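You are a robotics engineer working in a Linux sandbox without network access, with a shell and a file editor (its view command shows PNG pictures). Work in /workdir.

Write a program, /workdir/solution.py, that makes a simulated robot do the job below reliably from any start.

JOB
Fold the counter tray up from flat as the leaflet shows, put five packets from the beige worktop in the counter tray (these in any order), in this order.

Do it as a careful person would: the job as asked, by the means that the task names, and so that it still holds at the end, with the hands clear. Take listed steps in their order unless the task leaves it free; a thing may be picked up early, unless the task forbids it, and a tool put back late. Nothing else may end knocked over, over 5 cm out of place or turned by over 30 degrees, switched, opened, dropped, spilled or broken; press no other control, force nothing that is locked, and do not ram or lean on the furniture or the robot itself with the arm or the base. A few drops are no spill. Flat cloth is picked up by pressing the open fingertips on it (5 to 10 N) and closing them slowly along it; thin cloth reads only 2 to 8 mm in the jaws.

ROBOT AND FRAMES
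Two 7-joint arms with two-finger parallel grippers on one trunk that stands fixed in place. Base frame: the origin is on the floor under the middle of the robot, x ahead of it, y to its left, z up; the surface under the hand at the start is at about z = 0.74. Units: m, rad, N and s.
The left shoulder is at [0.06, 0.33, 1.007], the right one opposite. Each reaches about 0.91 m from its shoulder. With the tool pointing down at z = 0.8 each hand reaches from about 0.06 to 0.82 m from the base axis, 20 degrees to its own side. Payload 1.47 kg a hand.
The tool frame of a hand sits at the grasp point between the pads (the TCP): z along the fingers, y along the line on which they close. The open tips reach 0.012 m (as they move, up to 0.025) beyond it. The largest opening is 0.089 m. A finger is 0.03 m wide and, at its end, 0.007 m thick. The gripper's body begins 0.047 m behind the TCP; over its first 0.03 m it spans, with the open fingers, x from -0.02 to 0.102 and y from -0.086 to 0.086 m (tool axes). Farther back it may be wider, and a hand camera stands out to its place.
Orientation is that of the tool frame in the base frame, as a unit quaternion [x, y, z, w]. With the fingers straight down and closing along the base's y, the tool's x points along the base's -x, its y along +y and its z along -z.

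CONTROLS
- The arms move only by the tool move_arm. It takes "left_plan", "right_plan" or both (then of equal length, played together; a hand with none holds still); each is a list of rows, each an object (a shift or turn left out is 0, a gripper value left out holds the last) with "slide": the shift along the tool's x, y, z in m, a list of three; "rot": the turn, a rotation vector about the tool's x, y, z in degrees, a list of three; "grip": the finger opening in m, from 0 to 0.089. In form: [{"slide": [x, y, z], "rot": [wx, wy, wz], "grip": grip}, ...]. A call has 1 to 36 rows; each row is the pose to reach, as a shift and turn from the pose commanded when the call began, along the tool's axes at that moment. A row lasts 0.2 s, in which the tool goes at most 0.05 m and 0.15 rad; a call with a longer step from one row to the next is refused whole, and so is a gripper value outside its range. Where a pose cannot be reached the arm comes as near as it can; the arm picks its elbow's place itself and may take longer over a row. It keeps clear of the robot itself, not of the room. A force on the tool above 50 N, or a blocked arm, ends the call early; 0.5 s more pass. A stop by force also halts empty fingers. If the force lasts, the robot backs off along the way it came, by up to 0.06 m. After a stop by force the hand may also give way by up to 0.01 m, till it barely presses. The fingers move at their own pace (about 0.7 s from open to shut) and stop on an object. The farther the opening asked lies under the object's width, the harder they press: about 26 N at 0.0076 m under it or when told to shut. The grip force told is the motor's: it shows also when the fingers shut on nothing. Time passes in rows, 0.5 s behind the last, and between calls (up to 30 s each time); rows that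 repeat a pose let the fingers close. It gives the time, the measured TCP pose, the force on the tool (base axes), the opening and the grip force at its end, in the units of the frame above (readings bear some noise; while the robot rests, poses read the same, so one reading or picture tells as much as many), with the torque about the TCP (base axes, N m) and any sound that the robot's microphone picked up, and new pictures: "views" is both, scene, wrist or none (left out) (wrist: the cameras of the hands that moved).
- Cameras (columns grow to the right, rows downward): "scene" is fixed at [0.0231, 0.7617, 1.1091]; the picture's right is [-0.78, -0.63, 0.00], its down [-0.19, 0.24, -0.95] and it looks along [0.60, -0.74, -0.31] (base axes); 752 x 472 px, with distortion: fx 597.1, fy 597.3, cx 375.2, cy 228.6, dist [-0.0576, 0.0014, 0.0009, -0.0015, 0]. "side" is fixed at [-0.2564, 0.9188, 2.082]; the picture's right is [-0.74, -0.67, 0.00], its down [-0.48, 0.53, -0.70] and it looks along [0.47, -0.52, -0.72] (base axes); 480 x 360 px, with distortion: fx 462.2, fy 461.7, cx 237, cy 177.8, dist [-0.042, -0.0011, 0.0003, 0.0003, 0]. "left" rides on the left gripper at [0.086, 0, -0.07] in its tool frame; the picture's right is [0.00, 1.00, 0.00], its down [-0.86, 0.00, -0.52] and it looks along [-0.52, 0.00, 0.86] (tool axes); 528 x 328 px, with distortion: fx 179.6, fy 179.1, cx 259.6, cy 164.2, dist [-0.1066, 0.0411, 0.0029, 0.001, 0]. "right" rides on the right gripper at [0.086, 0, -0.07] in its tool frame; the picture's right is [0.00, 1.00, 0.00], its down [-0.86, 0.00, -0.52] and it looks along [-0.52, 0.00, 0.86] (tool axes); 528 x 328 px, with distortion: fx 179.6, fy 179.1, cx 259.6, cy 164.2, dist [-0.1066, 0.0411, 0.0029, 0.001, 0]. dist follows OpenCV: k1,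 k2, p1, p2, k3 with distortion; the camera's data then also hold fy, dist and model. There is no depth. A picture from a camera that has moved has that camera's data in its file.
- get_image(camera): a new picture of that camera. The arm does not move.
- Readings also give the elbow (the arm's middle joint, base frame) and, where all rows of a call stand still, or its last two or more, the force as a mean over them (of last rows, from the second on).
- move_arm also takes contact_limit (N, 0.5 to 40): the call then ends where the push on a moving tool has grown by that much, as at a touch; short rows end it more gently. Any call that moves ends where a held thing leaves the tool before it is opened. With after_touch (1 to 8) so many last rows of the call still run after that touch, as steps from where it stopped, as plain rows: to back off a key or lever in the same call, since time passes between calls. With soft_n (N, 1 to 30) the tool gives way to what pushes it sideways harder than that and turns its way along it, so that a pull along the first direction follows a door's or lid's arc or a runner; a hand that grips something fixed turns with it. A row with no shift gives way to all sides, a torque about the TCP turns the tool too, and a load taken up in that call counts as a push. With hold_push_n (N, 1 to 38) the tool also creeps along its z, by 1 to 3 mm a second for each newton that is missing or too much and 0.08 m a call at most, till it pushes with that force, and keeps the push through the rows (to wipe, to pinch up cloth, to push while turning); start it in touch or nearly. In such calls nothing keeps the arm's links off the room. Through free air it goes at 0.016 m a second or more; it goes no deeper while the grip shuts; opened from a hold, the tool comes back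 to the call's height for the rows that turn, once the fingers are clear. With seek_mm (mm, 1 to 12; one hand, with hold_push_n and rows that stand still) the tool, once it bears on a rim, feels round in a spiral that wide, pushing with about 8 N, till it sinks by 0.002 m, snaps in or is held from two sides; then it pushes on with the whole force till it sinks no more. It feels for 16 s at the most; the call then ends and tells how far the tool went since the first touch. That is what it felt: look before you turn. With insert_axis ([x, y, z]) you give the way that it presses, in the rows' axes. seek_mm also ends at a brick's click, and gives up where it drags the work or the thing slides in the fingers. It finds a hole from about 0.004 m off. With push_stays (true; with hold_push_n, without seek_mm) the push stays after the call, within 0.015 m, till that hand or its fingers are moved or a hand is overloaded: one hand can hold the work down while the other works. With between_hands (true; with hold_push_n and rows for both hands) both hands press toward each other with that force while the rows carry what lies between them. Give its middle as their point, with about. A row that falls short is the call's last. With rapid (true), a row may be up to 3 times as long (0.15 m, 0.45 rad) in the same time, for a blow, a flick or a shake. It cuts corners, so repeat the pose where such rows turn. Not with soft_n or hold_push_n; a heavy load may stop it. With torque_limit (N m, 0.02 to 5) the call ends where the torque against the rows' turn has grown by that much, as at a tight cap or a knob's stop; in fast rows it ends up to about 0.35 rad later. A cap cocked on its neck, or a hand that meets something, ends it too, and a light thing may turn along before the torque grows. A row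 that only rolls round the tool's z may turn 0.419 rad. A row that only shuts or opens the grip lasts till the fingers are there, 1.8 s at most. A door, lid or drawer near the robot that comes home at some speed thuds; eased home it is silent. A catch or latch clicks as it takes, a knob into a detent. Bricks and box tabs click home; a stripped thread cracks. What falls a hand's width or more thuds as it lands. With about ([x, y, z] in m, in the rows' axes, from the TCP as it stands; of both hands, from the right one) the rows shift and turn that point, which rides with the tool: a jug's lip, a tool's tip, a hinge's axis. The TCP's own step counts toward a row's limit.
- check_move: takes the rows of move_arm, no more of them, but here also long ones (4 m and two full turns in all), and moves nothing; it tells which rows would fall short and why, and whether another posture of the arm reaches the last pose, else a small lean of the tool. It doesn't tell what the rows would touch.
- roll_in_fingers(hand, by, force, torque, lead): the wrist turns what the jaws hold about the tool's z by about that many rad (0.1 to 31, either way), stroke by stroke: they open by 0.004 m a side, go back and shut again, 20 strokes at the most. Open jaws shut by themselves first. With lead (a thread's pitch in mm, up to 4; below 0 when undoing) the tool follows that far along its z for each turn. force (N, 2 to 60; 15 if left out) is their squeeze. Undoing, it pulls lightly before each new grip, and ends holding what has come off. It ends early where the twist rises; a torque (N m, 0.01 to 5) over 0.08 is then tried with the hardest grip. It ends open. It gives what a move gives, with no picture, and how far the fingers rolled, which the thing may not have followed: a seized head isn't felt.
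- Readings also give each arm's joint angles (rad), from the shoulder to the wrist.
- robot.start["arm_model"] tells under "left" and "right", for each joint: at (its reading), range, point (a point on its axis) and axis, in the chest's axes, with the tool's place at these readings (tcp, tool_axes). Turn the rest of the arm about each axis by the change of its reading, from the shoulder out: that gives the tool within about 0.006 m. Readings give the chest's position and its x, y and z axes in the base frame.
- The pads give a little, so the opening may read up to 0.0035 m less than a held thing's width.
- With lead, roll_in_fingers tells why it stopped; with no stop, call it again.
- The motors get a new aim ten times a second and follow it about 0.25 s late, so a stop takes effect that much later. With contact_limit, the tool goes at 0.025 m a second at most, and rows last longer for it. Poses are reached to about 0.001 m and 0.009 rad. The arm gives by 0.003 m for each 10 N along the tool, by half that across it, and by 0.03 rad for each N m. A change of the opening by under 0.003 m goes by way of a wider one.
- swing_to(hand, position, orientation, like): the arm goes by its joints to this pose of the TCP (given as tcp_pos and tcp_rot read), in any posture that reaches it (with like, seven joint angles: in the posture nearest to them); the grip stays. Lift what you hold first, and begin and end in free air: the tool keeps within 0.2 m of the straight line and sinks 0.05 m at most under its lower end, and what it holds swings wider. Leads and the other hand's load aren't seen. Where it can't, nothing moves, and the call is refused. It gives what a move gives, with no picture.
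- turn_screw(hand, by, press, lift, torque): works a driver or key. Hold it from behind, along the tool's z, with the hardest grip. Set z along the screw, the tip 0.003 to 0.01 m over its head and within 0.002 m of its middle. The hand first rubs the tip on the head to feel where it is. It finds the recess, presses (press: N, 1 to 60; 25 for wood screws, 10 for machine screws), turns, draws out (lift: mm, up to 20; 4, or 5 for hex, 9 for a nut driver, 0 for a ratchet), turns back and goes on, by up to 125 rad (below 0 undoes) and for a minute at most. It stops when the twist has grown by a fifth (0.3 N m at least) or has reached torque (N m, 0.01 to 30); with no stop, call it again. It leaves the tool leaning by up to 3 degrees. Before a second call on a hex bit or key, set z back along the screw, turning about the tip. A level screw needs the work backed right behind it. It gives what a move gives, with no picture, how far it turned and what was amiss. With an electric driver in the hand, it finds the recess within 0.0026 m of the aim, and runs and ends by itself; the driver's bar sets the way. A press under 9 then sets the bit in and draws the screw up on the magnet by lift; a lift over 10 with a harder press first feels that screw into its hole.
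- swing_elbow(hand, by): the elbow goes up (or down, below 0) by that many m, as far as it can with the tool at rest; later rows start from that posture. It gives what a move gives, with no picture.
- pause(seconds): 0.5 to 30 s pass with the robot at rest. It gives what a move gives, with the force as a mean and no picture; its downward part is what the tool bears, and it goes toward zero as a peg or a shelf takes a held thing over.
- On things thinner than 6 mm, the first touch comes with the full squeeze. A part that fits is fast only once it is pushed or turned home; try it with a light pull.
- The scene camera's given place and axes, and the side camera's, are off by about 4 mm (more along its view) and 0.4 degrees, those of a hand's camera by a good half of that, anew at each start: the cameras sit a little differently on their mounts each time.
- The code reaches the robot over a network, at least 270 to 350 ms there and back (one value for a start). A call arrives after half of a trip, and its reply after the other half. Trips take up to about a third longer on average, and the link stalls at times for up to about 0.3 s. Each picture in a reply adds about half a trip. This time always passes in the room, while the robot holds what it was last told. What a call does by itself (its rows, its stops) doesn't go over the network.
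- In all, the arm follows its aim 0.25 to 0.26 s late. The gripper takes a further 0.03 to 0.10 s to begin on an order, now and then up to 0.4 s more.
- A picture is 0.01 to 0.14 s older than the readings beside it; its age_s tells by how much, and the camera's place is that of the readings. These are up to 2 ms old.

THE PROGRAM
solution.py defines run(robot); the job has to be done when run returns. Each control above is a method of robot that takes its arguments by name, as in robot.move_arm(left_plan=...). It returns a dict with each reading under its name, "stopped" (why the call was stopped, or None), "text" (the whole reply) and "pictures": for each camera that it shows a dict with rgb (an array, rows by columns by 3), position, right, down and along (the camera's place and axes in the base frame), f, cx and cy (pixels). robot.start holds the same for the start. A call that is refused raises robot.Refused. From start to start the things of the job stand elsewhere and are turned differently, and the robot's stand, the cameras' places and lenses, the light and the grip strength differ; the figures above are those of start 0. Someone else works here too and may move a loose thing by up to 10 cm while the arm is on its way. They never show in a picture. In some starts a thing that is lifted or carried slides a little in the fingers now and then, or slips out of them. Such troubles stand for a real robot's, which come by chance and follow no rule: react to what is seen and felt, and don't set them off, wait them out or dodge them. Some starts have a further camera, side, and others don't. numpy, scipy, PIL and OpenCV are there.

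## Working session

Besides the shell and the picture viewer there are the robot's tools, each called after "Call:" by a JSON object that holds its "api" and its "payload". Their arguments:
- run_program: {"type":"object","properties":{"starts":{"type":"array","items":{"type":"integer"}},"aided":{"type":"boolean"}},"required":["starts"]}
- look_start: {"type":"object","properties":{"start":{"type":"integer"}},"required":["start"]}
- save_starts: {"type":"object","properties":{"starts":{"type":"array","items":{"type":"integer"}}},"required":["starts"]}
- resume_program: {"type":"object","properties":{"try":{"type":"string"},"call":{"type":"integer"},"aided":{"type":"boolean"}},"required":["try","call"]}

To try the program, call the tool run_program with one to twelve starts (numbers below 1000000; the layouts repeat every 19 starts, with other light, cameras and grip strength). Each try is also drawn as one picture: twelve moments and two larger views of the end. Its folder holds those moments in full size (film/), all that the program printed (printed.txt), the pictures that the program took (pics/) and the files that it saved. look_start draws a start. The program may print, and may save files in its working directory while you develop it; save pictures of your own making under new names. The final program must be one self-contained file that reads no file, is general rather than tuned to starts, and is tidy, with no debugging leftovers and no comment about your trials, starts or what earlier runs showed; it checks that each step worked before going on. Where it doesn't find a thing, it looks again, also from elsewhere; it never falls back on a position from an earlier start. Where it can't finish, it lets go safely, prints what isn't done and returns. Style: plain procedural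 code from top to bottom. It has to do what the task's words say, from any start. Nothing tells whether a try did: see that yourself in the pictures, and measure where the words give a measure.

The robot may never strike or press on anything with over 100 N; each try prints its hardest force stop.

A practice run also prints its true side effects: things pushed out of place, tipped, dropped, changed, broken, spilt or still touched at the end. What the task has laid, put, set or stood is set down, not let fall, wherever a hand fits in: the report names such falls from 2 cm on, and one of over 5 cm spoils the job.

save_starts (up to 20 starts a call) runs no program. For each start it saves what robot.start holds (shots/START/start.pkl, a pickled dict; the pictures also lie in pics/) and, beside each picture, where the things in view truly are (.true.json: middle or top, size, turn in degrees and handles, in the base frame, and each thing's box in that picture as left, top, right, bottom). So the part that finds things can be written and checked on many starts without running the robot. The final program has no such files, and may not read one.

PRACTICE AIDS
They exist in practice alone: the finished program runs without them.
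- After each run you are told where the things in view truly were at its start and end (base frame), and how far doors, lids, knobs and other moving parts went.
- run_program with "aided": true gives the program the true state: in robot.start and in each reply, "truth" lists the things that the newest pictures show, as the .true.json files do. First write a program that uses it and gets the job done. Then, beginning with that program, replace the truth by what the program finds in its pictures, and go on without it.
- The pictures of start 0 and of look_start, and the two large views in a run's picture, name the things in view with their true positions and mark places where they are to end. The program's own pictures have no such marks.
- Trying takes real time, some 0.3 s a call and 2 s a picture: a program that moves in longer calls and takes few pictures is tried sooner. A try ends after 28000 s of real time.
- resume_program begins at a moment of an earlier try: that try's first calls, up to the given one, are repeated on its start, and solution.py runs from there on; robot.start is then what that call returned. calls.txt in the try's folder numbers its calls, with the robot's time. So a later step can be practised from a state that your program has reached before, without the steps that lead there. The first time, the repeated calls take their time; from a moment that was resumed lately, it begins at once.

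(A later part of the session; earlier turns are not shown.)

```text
truly, parts that move: counter tray left inner wall turns from 90 (shut) to 0 (open) degrees: 0 at the start, 0 to 110.9 on the way, 88.5 at the end; counter tray left wall top turns from 90 (shut) to 0 (open) degrees: 0 at the start, 0 to 97.9 on the way, 90.7 at the end; counter tray left back ear turns from 90 (shut) to 0 (open) degrees: 0 at the start, -25.6 to 155.4 on the way, 89.7 at the end; counter tray left outer wall turns from 90 (shut) to 0 (open) degrees: 0 at the start, -0.1 to 92.4 on the way, 89.5 at the end; counter tray front wall turns from 90 (shut) to 0 (open) degrees: 0 at the start, 0 to 144.4 on the way, 86.1 at the end; counter tray left front ear turns from 90 (shut) to 0 (open) degrees: 0 at the start, -18.9 to 148 on the way, 89.6 at the end; counter tray right front ear turns from 90 (shut) to 0 (open) degrees: 0 at the start, -18.9 to 152.8 on the way, 89.6 at the end; counter tray right outer wall turns from 90 (shut) to 0 (open) degrees: 0 at the start, 0 to 90.6 on the way, 89.5 at the end
The tray is folded and locked, and five packets lie in it.

start 303: the program ran to its end; ended at 963 s after 489 calls; force stops 0; side effects: none; picture: runs/154_start303/film.png
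truly, at the start (base frame, m): counter tray middle [0.645, 0.074, 0.741], turned -81.0 degrees; packet middle [0.513, -0.34, 0.76], turned -123.0 degrees; counter tray inside top [0.649, 0.075, 0.743], turned -81.0 degrees; packet middle [0.79, -0.3, 0.76], turned -53.0 degrees; packet middle [0.625, 0.407, 0.76], turned -96.0 degrees; packet middle [0.821, 0.397, 0.76], turned -78.0 degrees; packet middle [0.477, 0.433, 0.76], turned -96.0 degrees; counter tray right front ear middle [0.572, -0.124, 0.741], turned to 0.0 degrees (shut 90.0, open 0.0); counter tray right inner wall middle [0.681, -0.162, 0.741], turned to 0.0 degrees (shut 90.0, open 0.0); counter tray right wall top middle [0.677, -0.133, 0.741], turned to 0.0 degrees (shut 90.0, open 0.0); counter tray right outer wall middle [0.672, -0.104, 0.741], turned to 0.0 degrees (shut 90.0, open 0.0); counter tray left front ear middle [0.516, 0.241, 0.741], turned to 0.0 degrees (shut 90.0, open 0.0); counter tray front wall middle [0.543, 0.058, 0.741], turned to 0.0 degrees (shut 90.0, open 0.0); counter tray left inner wall middle [0.608, 0.31, 0.741], turned to 0.0 degrees (shut 90.0, open 0.0); counter tray left wall top middle [0.612, 0.281, 0.741], turned to 0.0 degrees (shut 90.0, open 0.0); counter tray right back ear middle [0.773, -0.093, 0.741], turned to 0.0 degrees (shut 90.0, open 0.0)
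truly, at the end (base frame, m): counter tray middle [0.547, 0.103, 0.741], turned -89.0 degrees; packet middle [0.574, 0.2, 0.763], turned -179.0 degrees; counter tray inside top [0.551, 0.104, 0.743], turned -89.0 degrees; packet middle [0.519, 0.151, 0.763], turned -179.0 degrees; packet middle [0.521, 0.05, 0.763], turned 1.0 degrees; packet middle [0.575, 0.101, 0.763], turned -179.0 degrees; packet middle [0.579, 0.007, 0.763], turned 2.0 degrees; counter tray right wall top middle [0.55, -0.047, 0.794], turned to 93.9 degrees (shut 90.0, open 0.0); counter tray left wall top middle [0.544, 0.254, 0.794], turned to 93.8 degrees (shut 90.0, open 0.0); counter tray right outer wall middle [0.55, -0.05, 0.768], turned to 89.5 degrees (shut 90.0, open 0.0); counter tray left outer wall middle [0.544, 0.257, 0.768], turned to 89.5 degrees (shut 90.0, open 0.0); counter tray right inner wall middle [0.55, -0.043, 0.768], turned to 85.3 degrees (shut 90.0, open 0.0); counter tray left inner wall middle [0.544, 0.25, 0.768], turned to 85.4 degrees (shut 90.0, open 0.0); counter tray right front ear middle [0.506, -0.048, 0.769], turned to 89.6 degrees (shut 90.0, open 0.0); counter tray left back ear middle [0.587, 0.254, 0.768], turned to 89.6 degrees (shut 90.0, open 0.0); counter tray right back ear middle [0.593, -0.046, 0.768], turned to 89.6 degrees (shut 90.0, open 0.0)
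truly, parts that move: counter tray right front ear turns from 90 (shut) to 0 (open) degrees: 0 at the start, -23.1 to 148.3 on the way, 89.6 at the end; counter tray right inner wall turns from 90 (shut) to 0 (open) degrees: 0 at the start, 0 to 109.4 on the way, 85.3 at the end; counter tray right wall top turns from 90 (shut) to 0 (open) degrees: 0 at the start, 0 to 99.2 on the way, 93.9 at the end; counter tray right outer wall turns from 90 (shut) to 0 (open) degrees: 0 at the start, 0 to 90.5 on the way, 89.5 at the end; counter tray left front ear turns from 90 (shut) to 0 (open) degrees: 0 at the start, -23.1 to 147.6 on the way, 89.6 at the end; counter tray front wall turns from 90 (shut) to 0 (open) degrees: 0 at the start, 0 to 146 on the way, 86.1 at the end; counter tray left inner wall turns from 90 (shut) to 0 (open) degrees: 0 at the start, 0 to 109 on the way, 85.4 at the end; counter tray left wall top turns from 90 (shut) to 0 (open) degrees: 0 at the start, 0 to 97.8 on the way, 93.8 at the end
The tray is folded and locked, and five packets lie in it.

start 304: the program ran to its end; ended at 817 s after 392 calls; force stops 0; side effects: none; picture: runs/154_start304/film.png
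truly, at the start (base frame, m): counter tray middle [0.541, 0.069, 0.741], turned -105.0 degrees; packet middle [0.403, 0.381, 0.76], turned -115.0 degrees; counter tray inside top [0.545, 0.068, 0.743], turned -105.0 degrees; packet middle [0.628, 0.394, 0.76], turned -93.0 degrees; packet middle [0.685, -0.355, 0.76], turned -86.0 degrees; packet middle [0.532, -0.256, 0.76], turned -89.0 degrees; packet middle [0.524, 0.405, 0.76], turned -85.0 degrees; counter tray right wall top middle [0.486, -0.133, 0.741], turned to 0.0 degrees (shut 90.0, open 0.0); counter tray right outer wall middle [0.494, -0.105, 0.741], turned to 0.0 degrees (shut 90.0, open 0.0); counter tray right inner wall middle [0.478, -0.162, 0.741], turned to 0.0 degrees (shut 90.0, open 0.0); counter tray right front ear middle [0.394, -0.082, 0.741], turned to 0.0 degrees (shut 90.0, open 0.0); counter tray right back ear middle [0.591, -0.135, 0.741], turned to 0.0 degrees (shut 90.0, open 0.0); counter tray left front ear middle [0.491, 0.274, 0.741], turned to 0.0 degrees (shut 90.0, open 0.0); counter tray front wall middle [0.441, 0.096, 0.741], turned to 0.0 degrees (shut 90.0, open 0.0); counter tray left outer wall middle [0.588, 0.243, 0.741], turned to 0.0 degrees (shut 90.0, open 0.0); counter tray left wall top middle [0.596, 0.272, 0.741], turned to 0.0 degrees (shut 90.0, open 0.0)
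truly, at the end (base frame, m): counter tray middle [0.493, 0.059, 0.741], turned -112.0 degrees; packet middle [0.448, 0.024, 0.763], turned -22.0 degrees; counter tray inside top [0.496, 0.057, 0.743], turned -112.0 degrees; packet middle [0.484, 0.113, 0.763], turned 158.0 degrees; packet middle [0.517, 0.048, 0.763], turned 158.0 degrees; packet middle [0.482, -0.042, 0.763], turned -22.0 degrees; packet middle [0.556, 0.137, 0.763], turned 158.0 degrees; counter tray left wall top middle [0.549, 0.198, 0.794], turned to 94.3 degrees (shut 90.0, open 0.0); counter tray right wall top middle [0.437, -0.081, 0.794], turned to 94.7 degrees (shut 90.0, open 0.0); counter tray left outer wall middle [0.55, 0.201, 0.768], turned to 89.5 degrees (shut 90.0, open 0.0); counter tray right outer wall middle [0.435, -0.084, 0.768], turned to 89.5 degrees (shut 90.0, open 0.0); counter tray left inner wall middle [0.548, 0.194, 0.768], turned to 84.9 degrees (shut 90.0, open 0.0); counter tray right inner wall middle [0.438, -0.077, 0.768], turned to 84.6 degrees (shut 90.0, open 0.0); counter tray left front ear middle [0.508, 0.214, 0.769], turned to 89.6 degrees (shut 90.0, open 0.0); counter tray left back ear middle [0.589, 0.182, 0.768], turned to 89.6 degrees (shut 90.0, open 0.0); counter tray right back ear middle [0.476, -0.097, 0.768], turned to 89.6 degrees (shut 90.0, open 0.0)
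truly, parts that move: counter tray right wall top turns from 90 (shut) to 0 (open) degrees: 0 at the start, 0 to 99.1 on the way, 94.7 at the end; counter tray right outer wall turns from 90 (shut) to 0 (open) degrees: 0 at the start, 0 to 90.5 on the way, 89.5 at the end; counter tray right inner wall turns from 90 (shut) to 0 (open) degrees: 0 at the start, 0 to 108.5 on the way, 84.6 at the end; counter tray right front ear turns from 90 (shut) to 0 (open) degrees: 0 at the start, -22 to 147.5 on the way, 89.6 at the end; counter tray right back ear turns from 90 (shut) to 0 (open) degrees: 0 at the start, -23.1 to 158.5 on the way, 89.6 at the end; counter tray left front ear turns from 90 (shut) to 0 (open) degrees: 0 at the start, -22 to 149.7 on the way, 89.6 at the end; counter tray front wall turns from 90 (shut) to 0 (open) degrees: 0 at the start, 0 to 145.6 on the way, 86.1 at the end; counter tray left outer wall turns from 90 (shut) to 0 (open) degrees: 0 at the start, -0.1 to 92.4 on the way, 89.5 at the end
The tray is folded and locked, and five packets lie in it.

start 305: the program ran to its end; ended at 977 s after 459 calls; force stops 0; side effects: none; picture: runs/154_start305/film.png
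truly, at the start (base frame, m): counter tray middle [0.637, 0.084, 0.741], turned -128.0 degrees; packet middle [0.708, 0.395, 0.76], turned -71.0 degrees; counter tray inside top [0.641, 0.081, 0.743], turned -128.0 degrees; packet middle [0.62, -0.347, 0.76], turned -93.0 degrees; packet middle [0.595, 0.408, 0.76], turned -118.0 degrees; packet middle [0.502, -0.229, 0.76], turned -59.0 degrees; packet middle [0.51, 0.39, 0.76], turned -82.0 degrees; counter tray right front ear middle [0.443, 0.002, 0.741], turned to 0.0 degrees (shut 90.0, open 0.0); counter tray right inner wall middle [0.489, -0.104, 0.741], turned to 0.0 degrees (shut 90.0, open 0.0); counter tray right wall top middle [0.508, -0.081, 0.741], turned to 0.0 degrees (shut 90.0, open 0.0); counter tray right outer wall middle [0.526, -0.058, 0.741], turned to 0.0 degrees (shut 90.0, open 0.0); counter tray front wall middle [0.556, 0.147, 0.741], turned to 0.0 degrees (shut 90.0, open 0.0); counter tray right back ear middle [0.603, -0.124, 0.741], turned to 0.0 degrees (shut 90.0, open 0.0); counter tray left front ear middle [0.672, 0.291, 0.741], turned to 0.0 degrees (shut 90.0, open 0.0)
truly, at the end (base frame, m): counter tray middle [0.546, -0.094, 0.742], turned -92.0 degrees; packet middle [0.573, -0.192, 0.763], turned -2.0 degrees; counter tray inside top [0.55, -0.095, 0.743], turned -92.0 degrees; packet middle [0.514, -0.144, 0.763], turned -2.0 degrees; packet middle [0.575, -0.097, 0.763], turned 178.0 degrees; packet middle [0.519, -0.047, 0.763], turned 178.0 degrees; packet middle [0.577, 0.0, 0.763], turned 178.0 degrees; counter tray left wall top middle [0.551, 0.056, 0.794], turned to 94.6 degrees (shut 90.0, open 0.0); counter tray right wall top middle [0.541, -0.245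, 0.794], turned to 94.9 degrees (shut 90.0, open 0.0); counter tray left outer wall middle [0.551, 0.059, 0.768], turned to 89.5 degrees (shut 90.0, open 0.0); counter tray right outer wall middle [0.54, -0.248, 0.768], turned to 89.5 degrees (shut 90.0, open 0.0); counter tray left inner wall middle [0.551, 0.052, 0.768], turned to 84.6 degrees (shut 90.0, open 0.0); counter tray left front ear middle [0.507, 0.057, 0.769], turned to 89.6 degrees (shut 90.0, open 0.0); counter tray right inner wall middle [0.541, -0.241, 0.768], turned to 84.3 degrees (shut 90.0, open 0.0); counter tray left back ear middle [0.594, 0.054, 0.768], turned to 89.6 degrees (shut 90.0, open 0.0); counter tray right front ear middle [0.497, -0.243, 0.769], turned to 89.6 degrees (shut 90.0, open 0.0)
truly, parts that move: counter tray right front ear turns from 90 (shut) to 0 (open) degrees: 0 at the start, -20 to 149.4 on the way, 89.6 at the end; counter tray right inner wall turns from 90 (shut) to 0 (open) degrees: 0 at the start, 0 to 108.9 on the way, 84.3 at the end; counter tray right wall top turns from 90 (shut) to 0 (open) degrees: 0 at the start, 0 to 99 on the way, 94.9 at the end; counter tray right outer wall turns from 90 (shut) to 0 (open) degrees: 0 at the start, 0 to 90.5 on the way, 89.5 at the end; counter tray front wall turns from 90 (shut) to 0 (open) degrees: 0 at the start, 0 to 144.9 on the way, 86.4 at the end; counter tray right back ear turns from 90 (shut) to 0 (open) degrees: 0 at the start, -25.8 to 156.7 on the way, 89.6 at the end; counter tray left front ear turns from 90 (shut) to 0 (open) degrees: 0 at the start, -20 to 152.3 on the way, 89.6 at the end; counter tray left outer wall turns from 90 (shut) to 0 (open) degrees: 0 at the start, 0 to 92.3 on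 the way, 89.5 at the end
The tray is folded and locked, and five packets lie in it.

start 306: the program ran to its end; ended at 803 s after 391 calls; force stops 0; side effects: none; picture: runs/154_start306/film.png
truly, at the start (base frame, m): counter tray middle [0.56, -0.008, 0.741], turned 95.0 degrees; packet middle [0.716, 0.296, 0.76], turned -57.0 degrees; counter tray inside top [0.556, -0.009, 0.743], turned 95.0 degrees; packet middle [0.473, -0.378, 0.76], turned -61.0 degrees; packet middle [0.702, -0.295, 0.76], turned -93.0 degrees; packet middle [0.569, 0.354, 0.76], turned -82.0 degrees; packet middle [0.458, 0.342, 0.76], turned -96.0 degrees; counter tray left back ear middle [0.474, -0.2, 0.741], turned to 0.0 degrees (shut 90.0, open 0.0); counter tray back wall middle [0.458, -0.017, 0.741], turned to 0.0 degrees (shut 90.0, open 0.0); counter tray left outer wall middle [0.575, -0.188, 0.741], turned to 0.0 degrees (shut 90.0, open 0.0); counter tray left wall top middle [0.578, -0.217, 0.741], turned to 0.0 degrees (shut 90.0, open 0.0); counter tray left inner wall middle [0.58, -0.247, 0.741], turned to 0.0 degrees (shut 90.0, open 0.0); counter tray right back ear middle [0.444, 0.167, 0.741], turned to 0.0 degrees (shut 90.0, open 0.0); counter tray right inner wall middle [0.541, 0.23, 0.741], turned to 0.0 degrees (shut 90.0, open 0.0); counter tray right wall top middle [0.543, 0.201, 0.741], turned to 0.0 degrees (shut 90.0, open 0.0); counter tray left front ear middle [0.677, -0.184, 0.741], turned to 0.0 degrees (shut 90.0, open 0.0)
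truly, at the end (base frame, m): counter tray middle [0.518, 0.024, 0.741], turned 107.0 degrees; packet middle [0.516, 0.123, 0.763], turned -162.0 degrees; counter tray inside top [0.514, 0.023, 0.743], turned 107.0 degrees; packet middle [0.545, 0.032, 0.763], turned -162.0 degrees; packet middle [0.503, -0.032, 0.763], turned 18.0 degrees; packet middle [0.475, 0.061, 0.763], turned -163.0 degrees; packet middle [0.574, -0.061, 0.763], turned 18.0 degrees; counter tray left wall top middle [0.563, -0.12, 0.794], turned to 93.6 degrees (shut 90.0, open 0.0); counter tray right wall top middle [0.473, 0.167, 0.794], turned to 94.7 degrees (shut 90.0, open 0.0); counter tray left outer wall middle [0.564, -0.123, 0.768], turned to 89.5 degrees (shut 90.0, open 0.0); counter tray right outer wall middle [0.472, 0.17, 0.768], turned to 89.5 degrees (shut 90.0, open 0.0); counter tray left inner wall middle [0.562, -0.116, 0.768], turned to 85.6 degrees (shut 90.0, open 0.0); counter tray right inner wall middle [0.474, 0.163, 0.768], turned to 84.5 degrees (shut 90.0, open 0.0); counter tray left back ear middle [0.521, -0.132, 0.769], turned to 89.6 degrees (shut 90.0, open 0.0); counter tray left front ear middle [0.604, -0.107, 0.768], turned to 89.6 degrees (shut 90.0, open 0.0); counter tray right back ear middle [0.431, 0.154, 0.769], turned to 89.6 degrees (shut 90.0, open 0.0)
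truly, parts that move: counter tray left back ear turns from 90 (shut) to 0 (open) degrees: 0 at the start, -27.8 to 150 on the way, 89.6 at the end; counter tray back wall turns from 90 (shut) to 0 (open) degrees: 0 at the start, 0 to 147.9 on the way, 86.9 at the end; counter tray left outer wall turns from 90 (shut) to 0 (open) degrees: 0 at the start, 0 to 90.5 on the way, 89.5 at the end; counter tray left wall top turns from 90 (shut) to 0 (open) degrees: 0 at the start, 0 to 98.2 on the way, 93.6 at the end; counter tray left inner wall turns from 90 (shut) to 0 (open) degrees: 0 at the start, 0 to 109.7 on the way, 85.6 at the end; counter tray right back ear turns from 90 (shut) to 0 (open) degrees: 0 at the start, -27.8 to 146.9 on the way, 89.6 at the end; counter tray right inner wall turns from 90 (shut) to 0 (open) degrees: 0 at the start, 0 to 109.5 on the way, 84.5 at the end; counter tray right wall top turns from 90 (shut) to 0 (open) degrees: 0 at the start, 0 to 98.2 on the way, 94.7 at the end
The tray is folded and locked, and five packets lie in it.

start 307: the program ran to its end; ended at 929 s after 466 calls; force stops 0; side effects: none; picture: runs/154_start307/film.png
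truly, at the start (base frame, m): counter tray middle [0.597, 0.04, 0.741], turned -113.0 degrees; packet middle [0.455, 0.416, 0.76], turned -97.0 degrees; counter tray inside top [0.6, 0.039, 0.743], turned -113.0 degrees; packet middle [0.553, 0.356, 0.76], turned -106.0 degrees; packet middle [0.565, -0.295, 0.76], turned -85.0 degrees; packet middle [0.472, -0.268, 0.76], turned -111.0 degrees; packet middle [0.695, 0.38, 0.76], turned -88.0 degrees; counter tray right front ear middle [0.432, -0.091, 0.741], turned to 0.0 degrees (shut 90.0, open 0.0); counter tray right outer wall middle [0.527, -0.126, 0.741], turned to 0.0 degrees (shut 90.0, open 0.0); counter tray right wall top middle [0.516, -0.153, 0.741], turned to 0.0 degrees (shut 90.0, open 0.0); counter tray right inner wall middle [0.505, -0.181, 0.741], turned to 0.0 degrees (shut 90.0, open 0.0); counter tray front wall middle [0.501, 0.08, 0.741], turned to 0.0 degrees (shut 90.0, open 0.0); counter tray right back ear middle [0.62, -0.169, 0.741], turned to 0.0 degrees (shut 90.0, open 0.0); counter tray left front ear middle [0.574, 0.25, 0.741], turned to 0.0 degrees (shut 90.0, open 0.0); counter tray back wall middle [0.692, 0.001, 0.741], turned to 0.0 degrees (shut 90.0, open 0.0); counter tray left outer wall middle [0.666, 0.206, 0.741], turned to 0.0 degrees (shut 90.0, open 0.0)
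truly, at the end (base frame, m): counter tray middle [0.537, 0.029, 0.741], turned -108.0 degrees; packet middle [0.491, -0.008, 0.763], turned -18.0 degrees; counter tray inside top [0.541, 0.028, 0.743], turned -108.0 degrees; packet middle [0.534, -0.07, 0.763], turned -18.0 degrees; packet middle [0.524, 0.083, 0.763], turned 162.0 degrees; packet middle [0.563, 0.019, 0.763], turned 162.0 degrees; packet middle [0.592, 0.114, 0.763], turned 162.0 degrees; counter tray left wall top middle [0.583, 0.172, 0.794], turned to 94.2 degrees (shut 90.0, open 0.0); counter tray right wall top middle [0.491, -0.114, 0.794], turned to 94.8 degrees (shut 90.0, open 0.0); counter tray left outer wall middle [0.584, 0.175, 0.768], turned to 89.5 degrees (shut 90.0, open 0.0); counter tray right outer wall middle [0.49, -0.117, 0.768], turned to 89.5 degrees (shut 90.0, open 0.0); counter tray left inner wall middle [0.582, 0.168, 0.768], turned to 85.0 degrees (shut 90.0, open 0.0); counter tray right inner wall middle [0.492, -0.11, 0.768], turned to 84.4 degrees (shut 90.0, open 0.0); counter tray left front ear middle [0.542, 0.185, 0.769], turned to 89.6 degrees (shut 90.0, open 0.0); counter tray left back ear middle [0.625, 0.158, 0.769], turned to 89.6 degrees (shut 90.0, open 0.0); counter tray right front ear middle [0.449, -0.1, 0.769], turned to 89.6 degrees (shut 90.0, open 0.0)
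truly, parts that move: counter tray right front ear turns from 90 (shut) to 0 (open) degrees: 0 at the start, -14.2 to 153.1 on the way, 89.6 at the end; counter tray right outer wall turns from 90 (shut) to 0 (open) degrees: 0 at the start, 0 to 90.5 on the way, 89.5 at the end; counter tray right wall top turns from 90 (shut) to 0 (open) degrees: 0 at the start, 0 to 99 on the way, 94.8 at the end; counter tray right inner wall turns from 90 (shut) to 0 (open) degrees: 0 at the start, 0 to 109.1 on the way, 84.4 at the end; counter tray front wall turns from 90 (shut) to 0 (open) degrees: 0 at the start, 0 to 142.9 on the way, 86.1 at the end; counter tray right back ear turns from 90 (shut) to 0 (open) degrees: 0 at the start, -27.8 to 155.5 on the way, 89.6 at the end; counter tray left front ear turns from 90 (shut) to 0 (open) degrees: 0 at the start, -14.2 to 151.4 on the way, 89.6 at the end; counter tray back wall turns from 90 (shut) to 0 (open) degrees: 0 at the start, 0 to 148.2 on the way, 86.5 at the end
The tray is folded and locked, and five packets lie in it.

start 308: the program ran to its end; ended at 819 s after 384 calls; force stops 0; side effects: none; picture: runs/154_start308/film.png
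truly, at the start (base frame, m): counter tray middle [0.581, -0.022, 0.741], turned 68.0 degrees; packet middle [0.441, 0.365, 0.76], turned -97.0 degrees; counter tray inside top [0.577, -0.02, 0.743], turned 68.0 degrees; packet middle [0.719, -0.268, 0.76], turned -93.0 degrees; packet middle [0.7, 0.298, 0.76], turned -86.0 degrees; packet middle [0.51, -0.358, 0.76], turned -98.0 degrees; packet middle [0.509, 0.263, 0.76], turned -64.0 degrees; counter tray left back ear middle [0.417, -0.154, 0.741], turned to 0.0 degrees (shut 90.0, open 0.0); counter tray right back ear middle [0.555, 0.187, 0.741], turned to 0.0 degrees (shut 90.0, open 0.0); counter tray left outer wall middle [0.513, -0.188, 0.741], turned to 0.0 degrees (shut 90.0, open 0.0); counter tray left wall top middle [0.502, -0.216, 0.741], turned to 0.0 degrees (shut 90.0, open 0.0); counter tray left inner wall middle [0.491, -0.243, 0.741], turned to 0.0 degrees (shut 90.0, open 0.0); counter tray back wall middle [0.485, 0.017, 0.741], turned to 0.0 degrees (shut 90.0, open 0.0); counter tray right outer wall middle [0.648, 0.145, 0.741], turned to 0.0 degrees (shut 90.0, open 0.0); counter tray right wall top middle [0.659, 0.173, 0.741], turned to 0.0 degrees (shut 90.0, open 0.0); counter tray right inner wall middle [0.67, 0.2, 0.741], turned to 0.0 degrees (shut 90.0, open 0.0)
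truly, at the end (base frame, m): counter tray middle [0.531, -0.007, 0.741], turned 74.0 degrees; packet middle [0.558, -0.011, 0.763], turned 175.0 degrees; counter tray inside top [0.527, -0.005, 0.743], turned 74.0 degrees; packet middle [0.519, 0.046, 0.763], turned 164.0 degrees; packet middle [0.492, -0.045, 0.763], turned -16.0 degrees; packet middle [0.527, -0.108, 0.763], turned -16.0 degrees; packet middle [0.585, 0.078, 0.763], turned 164.0 degrees; counter tray left wall top middle [0.489, -0.151, 0.794], turned to 94.3 degrees (shut 90.0, open 0.0); counter tray right wall top middle [0.572, 0.138, 0.794], turned to 94.3 degrees (shut 90.0, open 0.0); counter tray left outer wall middle [0.488, -0.154, 0.768], turned to 89.5 degrees (shut 90.0, open 0.0); counter tray right outer wall middle [0.573, 0.141, 0.768], turned to 89.5 degrees (shut 90.0, open 0.0); counter tray left inner wall middle [0.49, -0.147, 0.768], turned to 85.0 degrees (shut 90.0, open 0.0); counter tray right inner wall middle [0.571, 0.134, 0.768], turned to 84.9 degrees (shut 90.0, open 0.0); counter tray left back ear middle [0.447, -0.139, 0.769], turned to 89.6 degrees (shut 90.0, open 0.0); counter tray left front ear middle [0.53, -0.163, 0.767], turned to 89.6 degrees (shut 90.0, open 0.0); counter tray right back ear middle [0.53, 0.15, 0.769], turned to 89.6 degrees (shut 90.0, open 0.0)
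truly, parts that move: counter tray left back ear turns from 90 (shut) to 0 (open) degrees: 0 at the start, -19.3 to 149.9 on the way, 89.6 at the end; counter tray right back ear turns from 90 (shut) to 0 (open) degrees: 0 at the start, -19.3 to 151.7 on the way, 89.6 at the end; counter tray left outer wall turns from 90 (shut) to 0 (open) degrees: 0 at the start, 0 to 90.6 on the way, 89.5 at the end; counter tray left wall top turns from 90 (shut) to 0 (open) degrees: 0 at the start, 0 to 98.9 on the way, 94.3 at the end; counter tray left inner wall turns from 90 (shut) to 0 (open) degrees: 0 at the start, 0 to 110.6 on the way, 85 at the end; counter tray back wall turns from 90 (shut) to 0 (open) degrees: 0 at the start, 0 to 144.6 on the way, 86.3 at the end; counter tray right outer wall turns from 90 (shut) to 0 (open) degrees: 0 at the start, -0.1 to 92.1 on the way, 89.5 at the end; counter tray right wall top turns from 90 (shut) to 0 (open) degrees: 0 at the start, 0 to 97.9 on the way, 94.3 at the end
The tray is folded and locked, and five packets lie in it.

start 309: the program ran to its end; ended at 833 s after 389 calls; force stops 0; side effects: none; picture: runs/154_start309/film.png
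truly, at the start (base frame, m): counter tray middle [0.54, -0.093, 0.741], turned 94.0 degrees; packet middle [0.535, 0.248, 0.76], turned -84.0 degrees; counter tray inside top [0.536, -0.094, 0.743], turned 94.0 degrees; packet middle [0.393, -0.398, 0.76], turned -114.0 degrees; packet middle [0.364, 0.252, 0.76], turned -87.0 degrees; packet middle [0.497, -0.447, 0.76], turned -79.0 degrees; packet middle [0.688, 0.205, 0.76], turned -97.0 degrees; counter tray right back ear middle [0.424, 0.082, 0.741], turned to 0.0 degrees (shut 90.0, open 0.0); counter tray right inner wall middle [0.521, 0.145, 0.741], turned to 0.0 degrees (shut 90.0, open 0.0); counter tray right wall top middle [0.524, 0.116, 0.741], turned to 0.0 degrees (shut 90.0, open 0.0); counter tray right outer wall middle [0.526, 0.086, 0.741], turned to 0.0 degrees (shut 90.0, open 0.0); counter tray right front ear middle [0.627, 0.098, 0.741], turned to 0.0 degrees (shut 90.0, open 0.0); counter tray back wall middle [0.437, -0.102, 0.741], turned to 0.0 degrees (shut 90.0, open 0.0); counter tray left back ear middle [0.453, -0.285, 0.741], turned to 0.0 degrees (shut 90.0, open 0.0); counter tray left outer wall middle [0.554, -0.273, 0.741], turned to 0.0 degrees (shut 90.0, open 0.0); counter tray left wall top middle [0.556, -0.303, 0.741], turned to 0.0 degrees (shut 90.0, open 0.0)
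truly, at the end (base frame, m): counter tray middle [0.482, -0.06, 0.741], turned 104.0 degrees; packet middle [0.488, 0.039, 0.763], turned -166.0 degrees; counter tray inside top [0.478, -0.061, 0.743], turned 104.0 degrees; packet middle [0.444, -0.021, 0.763], turned -166.0 degrees; packet middle [0.51, -0.053, 0.763], turned -166.0 degrees; packet middle [0.464, -0.111, 0.763], turned 16.0 degrees; packet middle [0.534, -0.147, 0.763], turned 14.0 degrees; counter tray left wall top middle [0.518, -0.206, 0.794], turned to 94.8 degrees (shut 90.0, open 0.0); counter tray right wall top middle [0.446, 0.085, 0.794], turned to 94.1 degrees (shut 90.0, open 0.0); counter tray left outer wall middle [0.519, -0.209, 0.768], turned to 89.5 degrees (shut 90.0, open 0.0); counter tray right outer wall middle [0.445, 0.089, 0.768], turned to 89.5 degrees (shut 90.0, open 0.0); counter tray left inner wall middle [0.518, -0.202, 0.768], turned to 84.4 degrees (shut 90.0, open 0.0); counter tray right inner wall middle [0.447, 0.082, 0.768], turned to 85.1 degrees (shut 90.0, open 0.0); counter tray left back ear middle [0.476, -0.217, 0.769], turned to 89.6 degrees (shut 90.0, open 0.0); counter tray right back ear middle [0.403, 0.075, 0.769], turned to 89.6 degrees (shut 90.0, open 0.0); counter tray left front ear middle [0.559, -0.196, 0.767], turned to 89.6 degrees (shut 90.0, open 0.0)
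truly, parts that move: counter tray right back ear turns from 90 (shut) to 0 (open) degrees: 0 at the start, -17.9 to 148.5 on the way, 89.6 at the end; counter tray right inner wall turns from 90 (shut) to 0 (open) degrees: 0 at the start, 0 to 108.5 on the way, 85.1 at the end; counter tray right wall top turns from 90 (shut) to 0 (open) degrees: 0 at the start, 0 to 98.7 on the way, 94.1 at the end; counter tray right outer wall turns from 90 (shut) to 0 (open) degrees: 0 at the start, -0.1 to 92.6 on the way, 89.5 at the end; counter tray right front ear turns from 90 (shut) to 0 (open) degrees: 0 at the start, -24.5 to 152.2 on the way, 89.6 at the end; counter tray back wall turns from 90 (shut) to 0 (open) degrees: 0 at the start, 0 to 144 on the way, 86.4 at the end; counter tray left back ear turns from 90 (shut) to 0 (open) degrees: 0 at the start, -17.9 to 148.2 on the way, 89.6 at the end; counter tray left outer wall turns from 90 (shut) to 0 (open) degrees: 0 at the start, 0 to 90.5 on the way, 89.5 at the end
The tray is folded and locked, and five packets lie in it.
```

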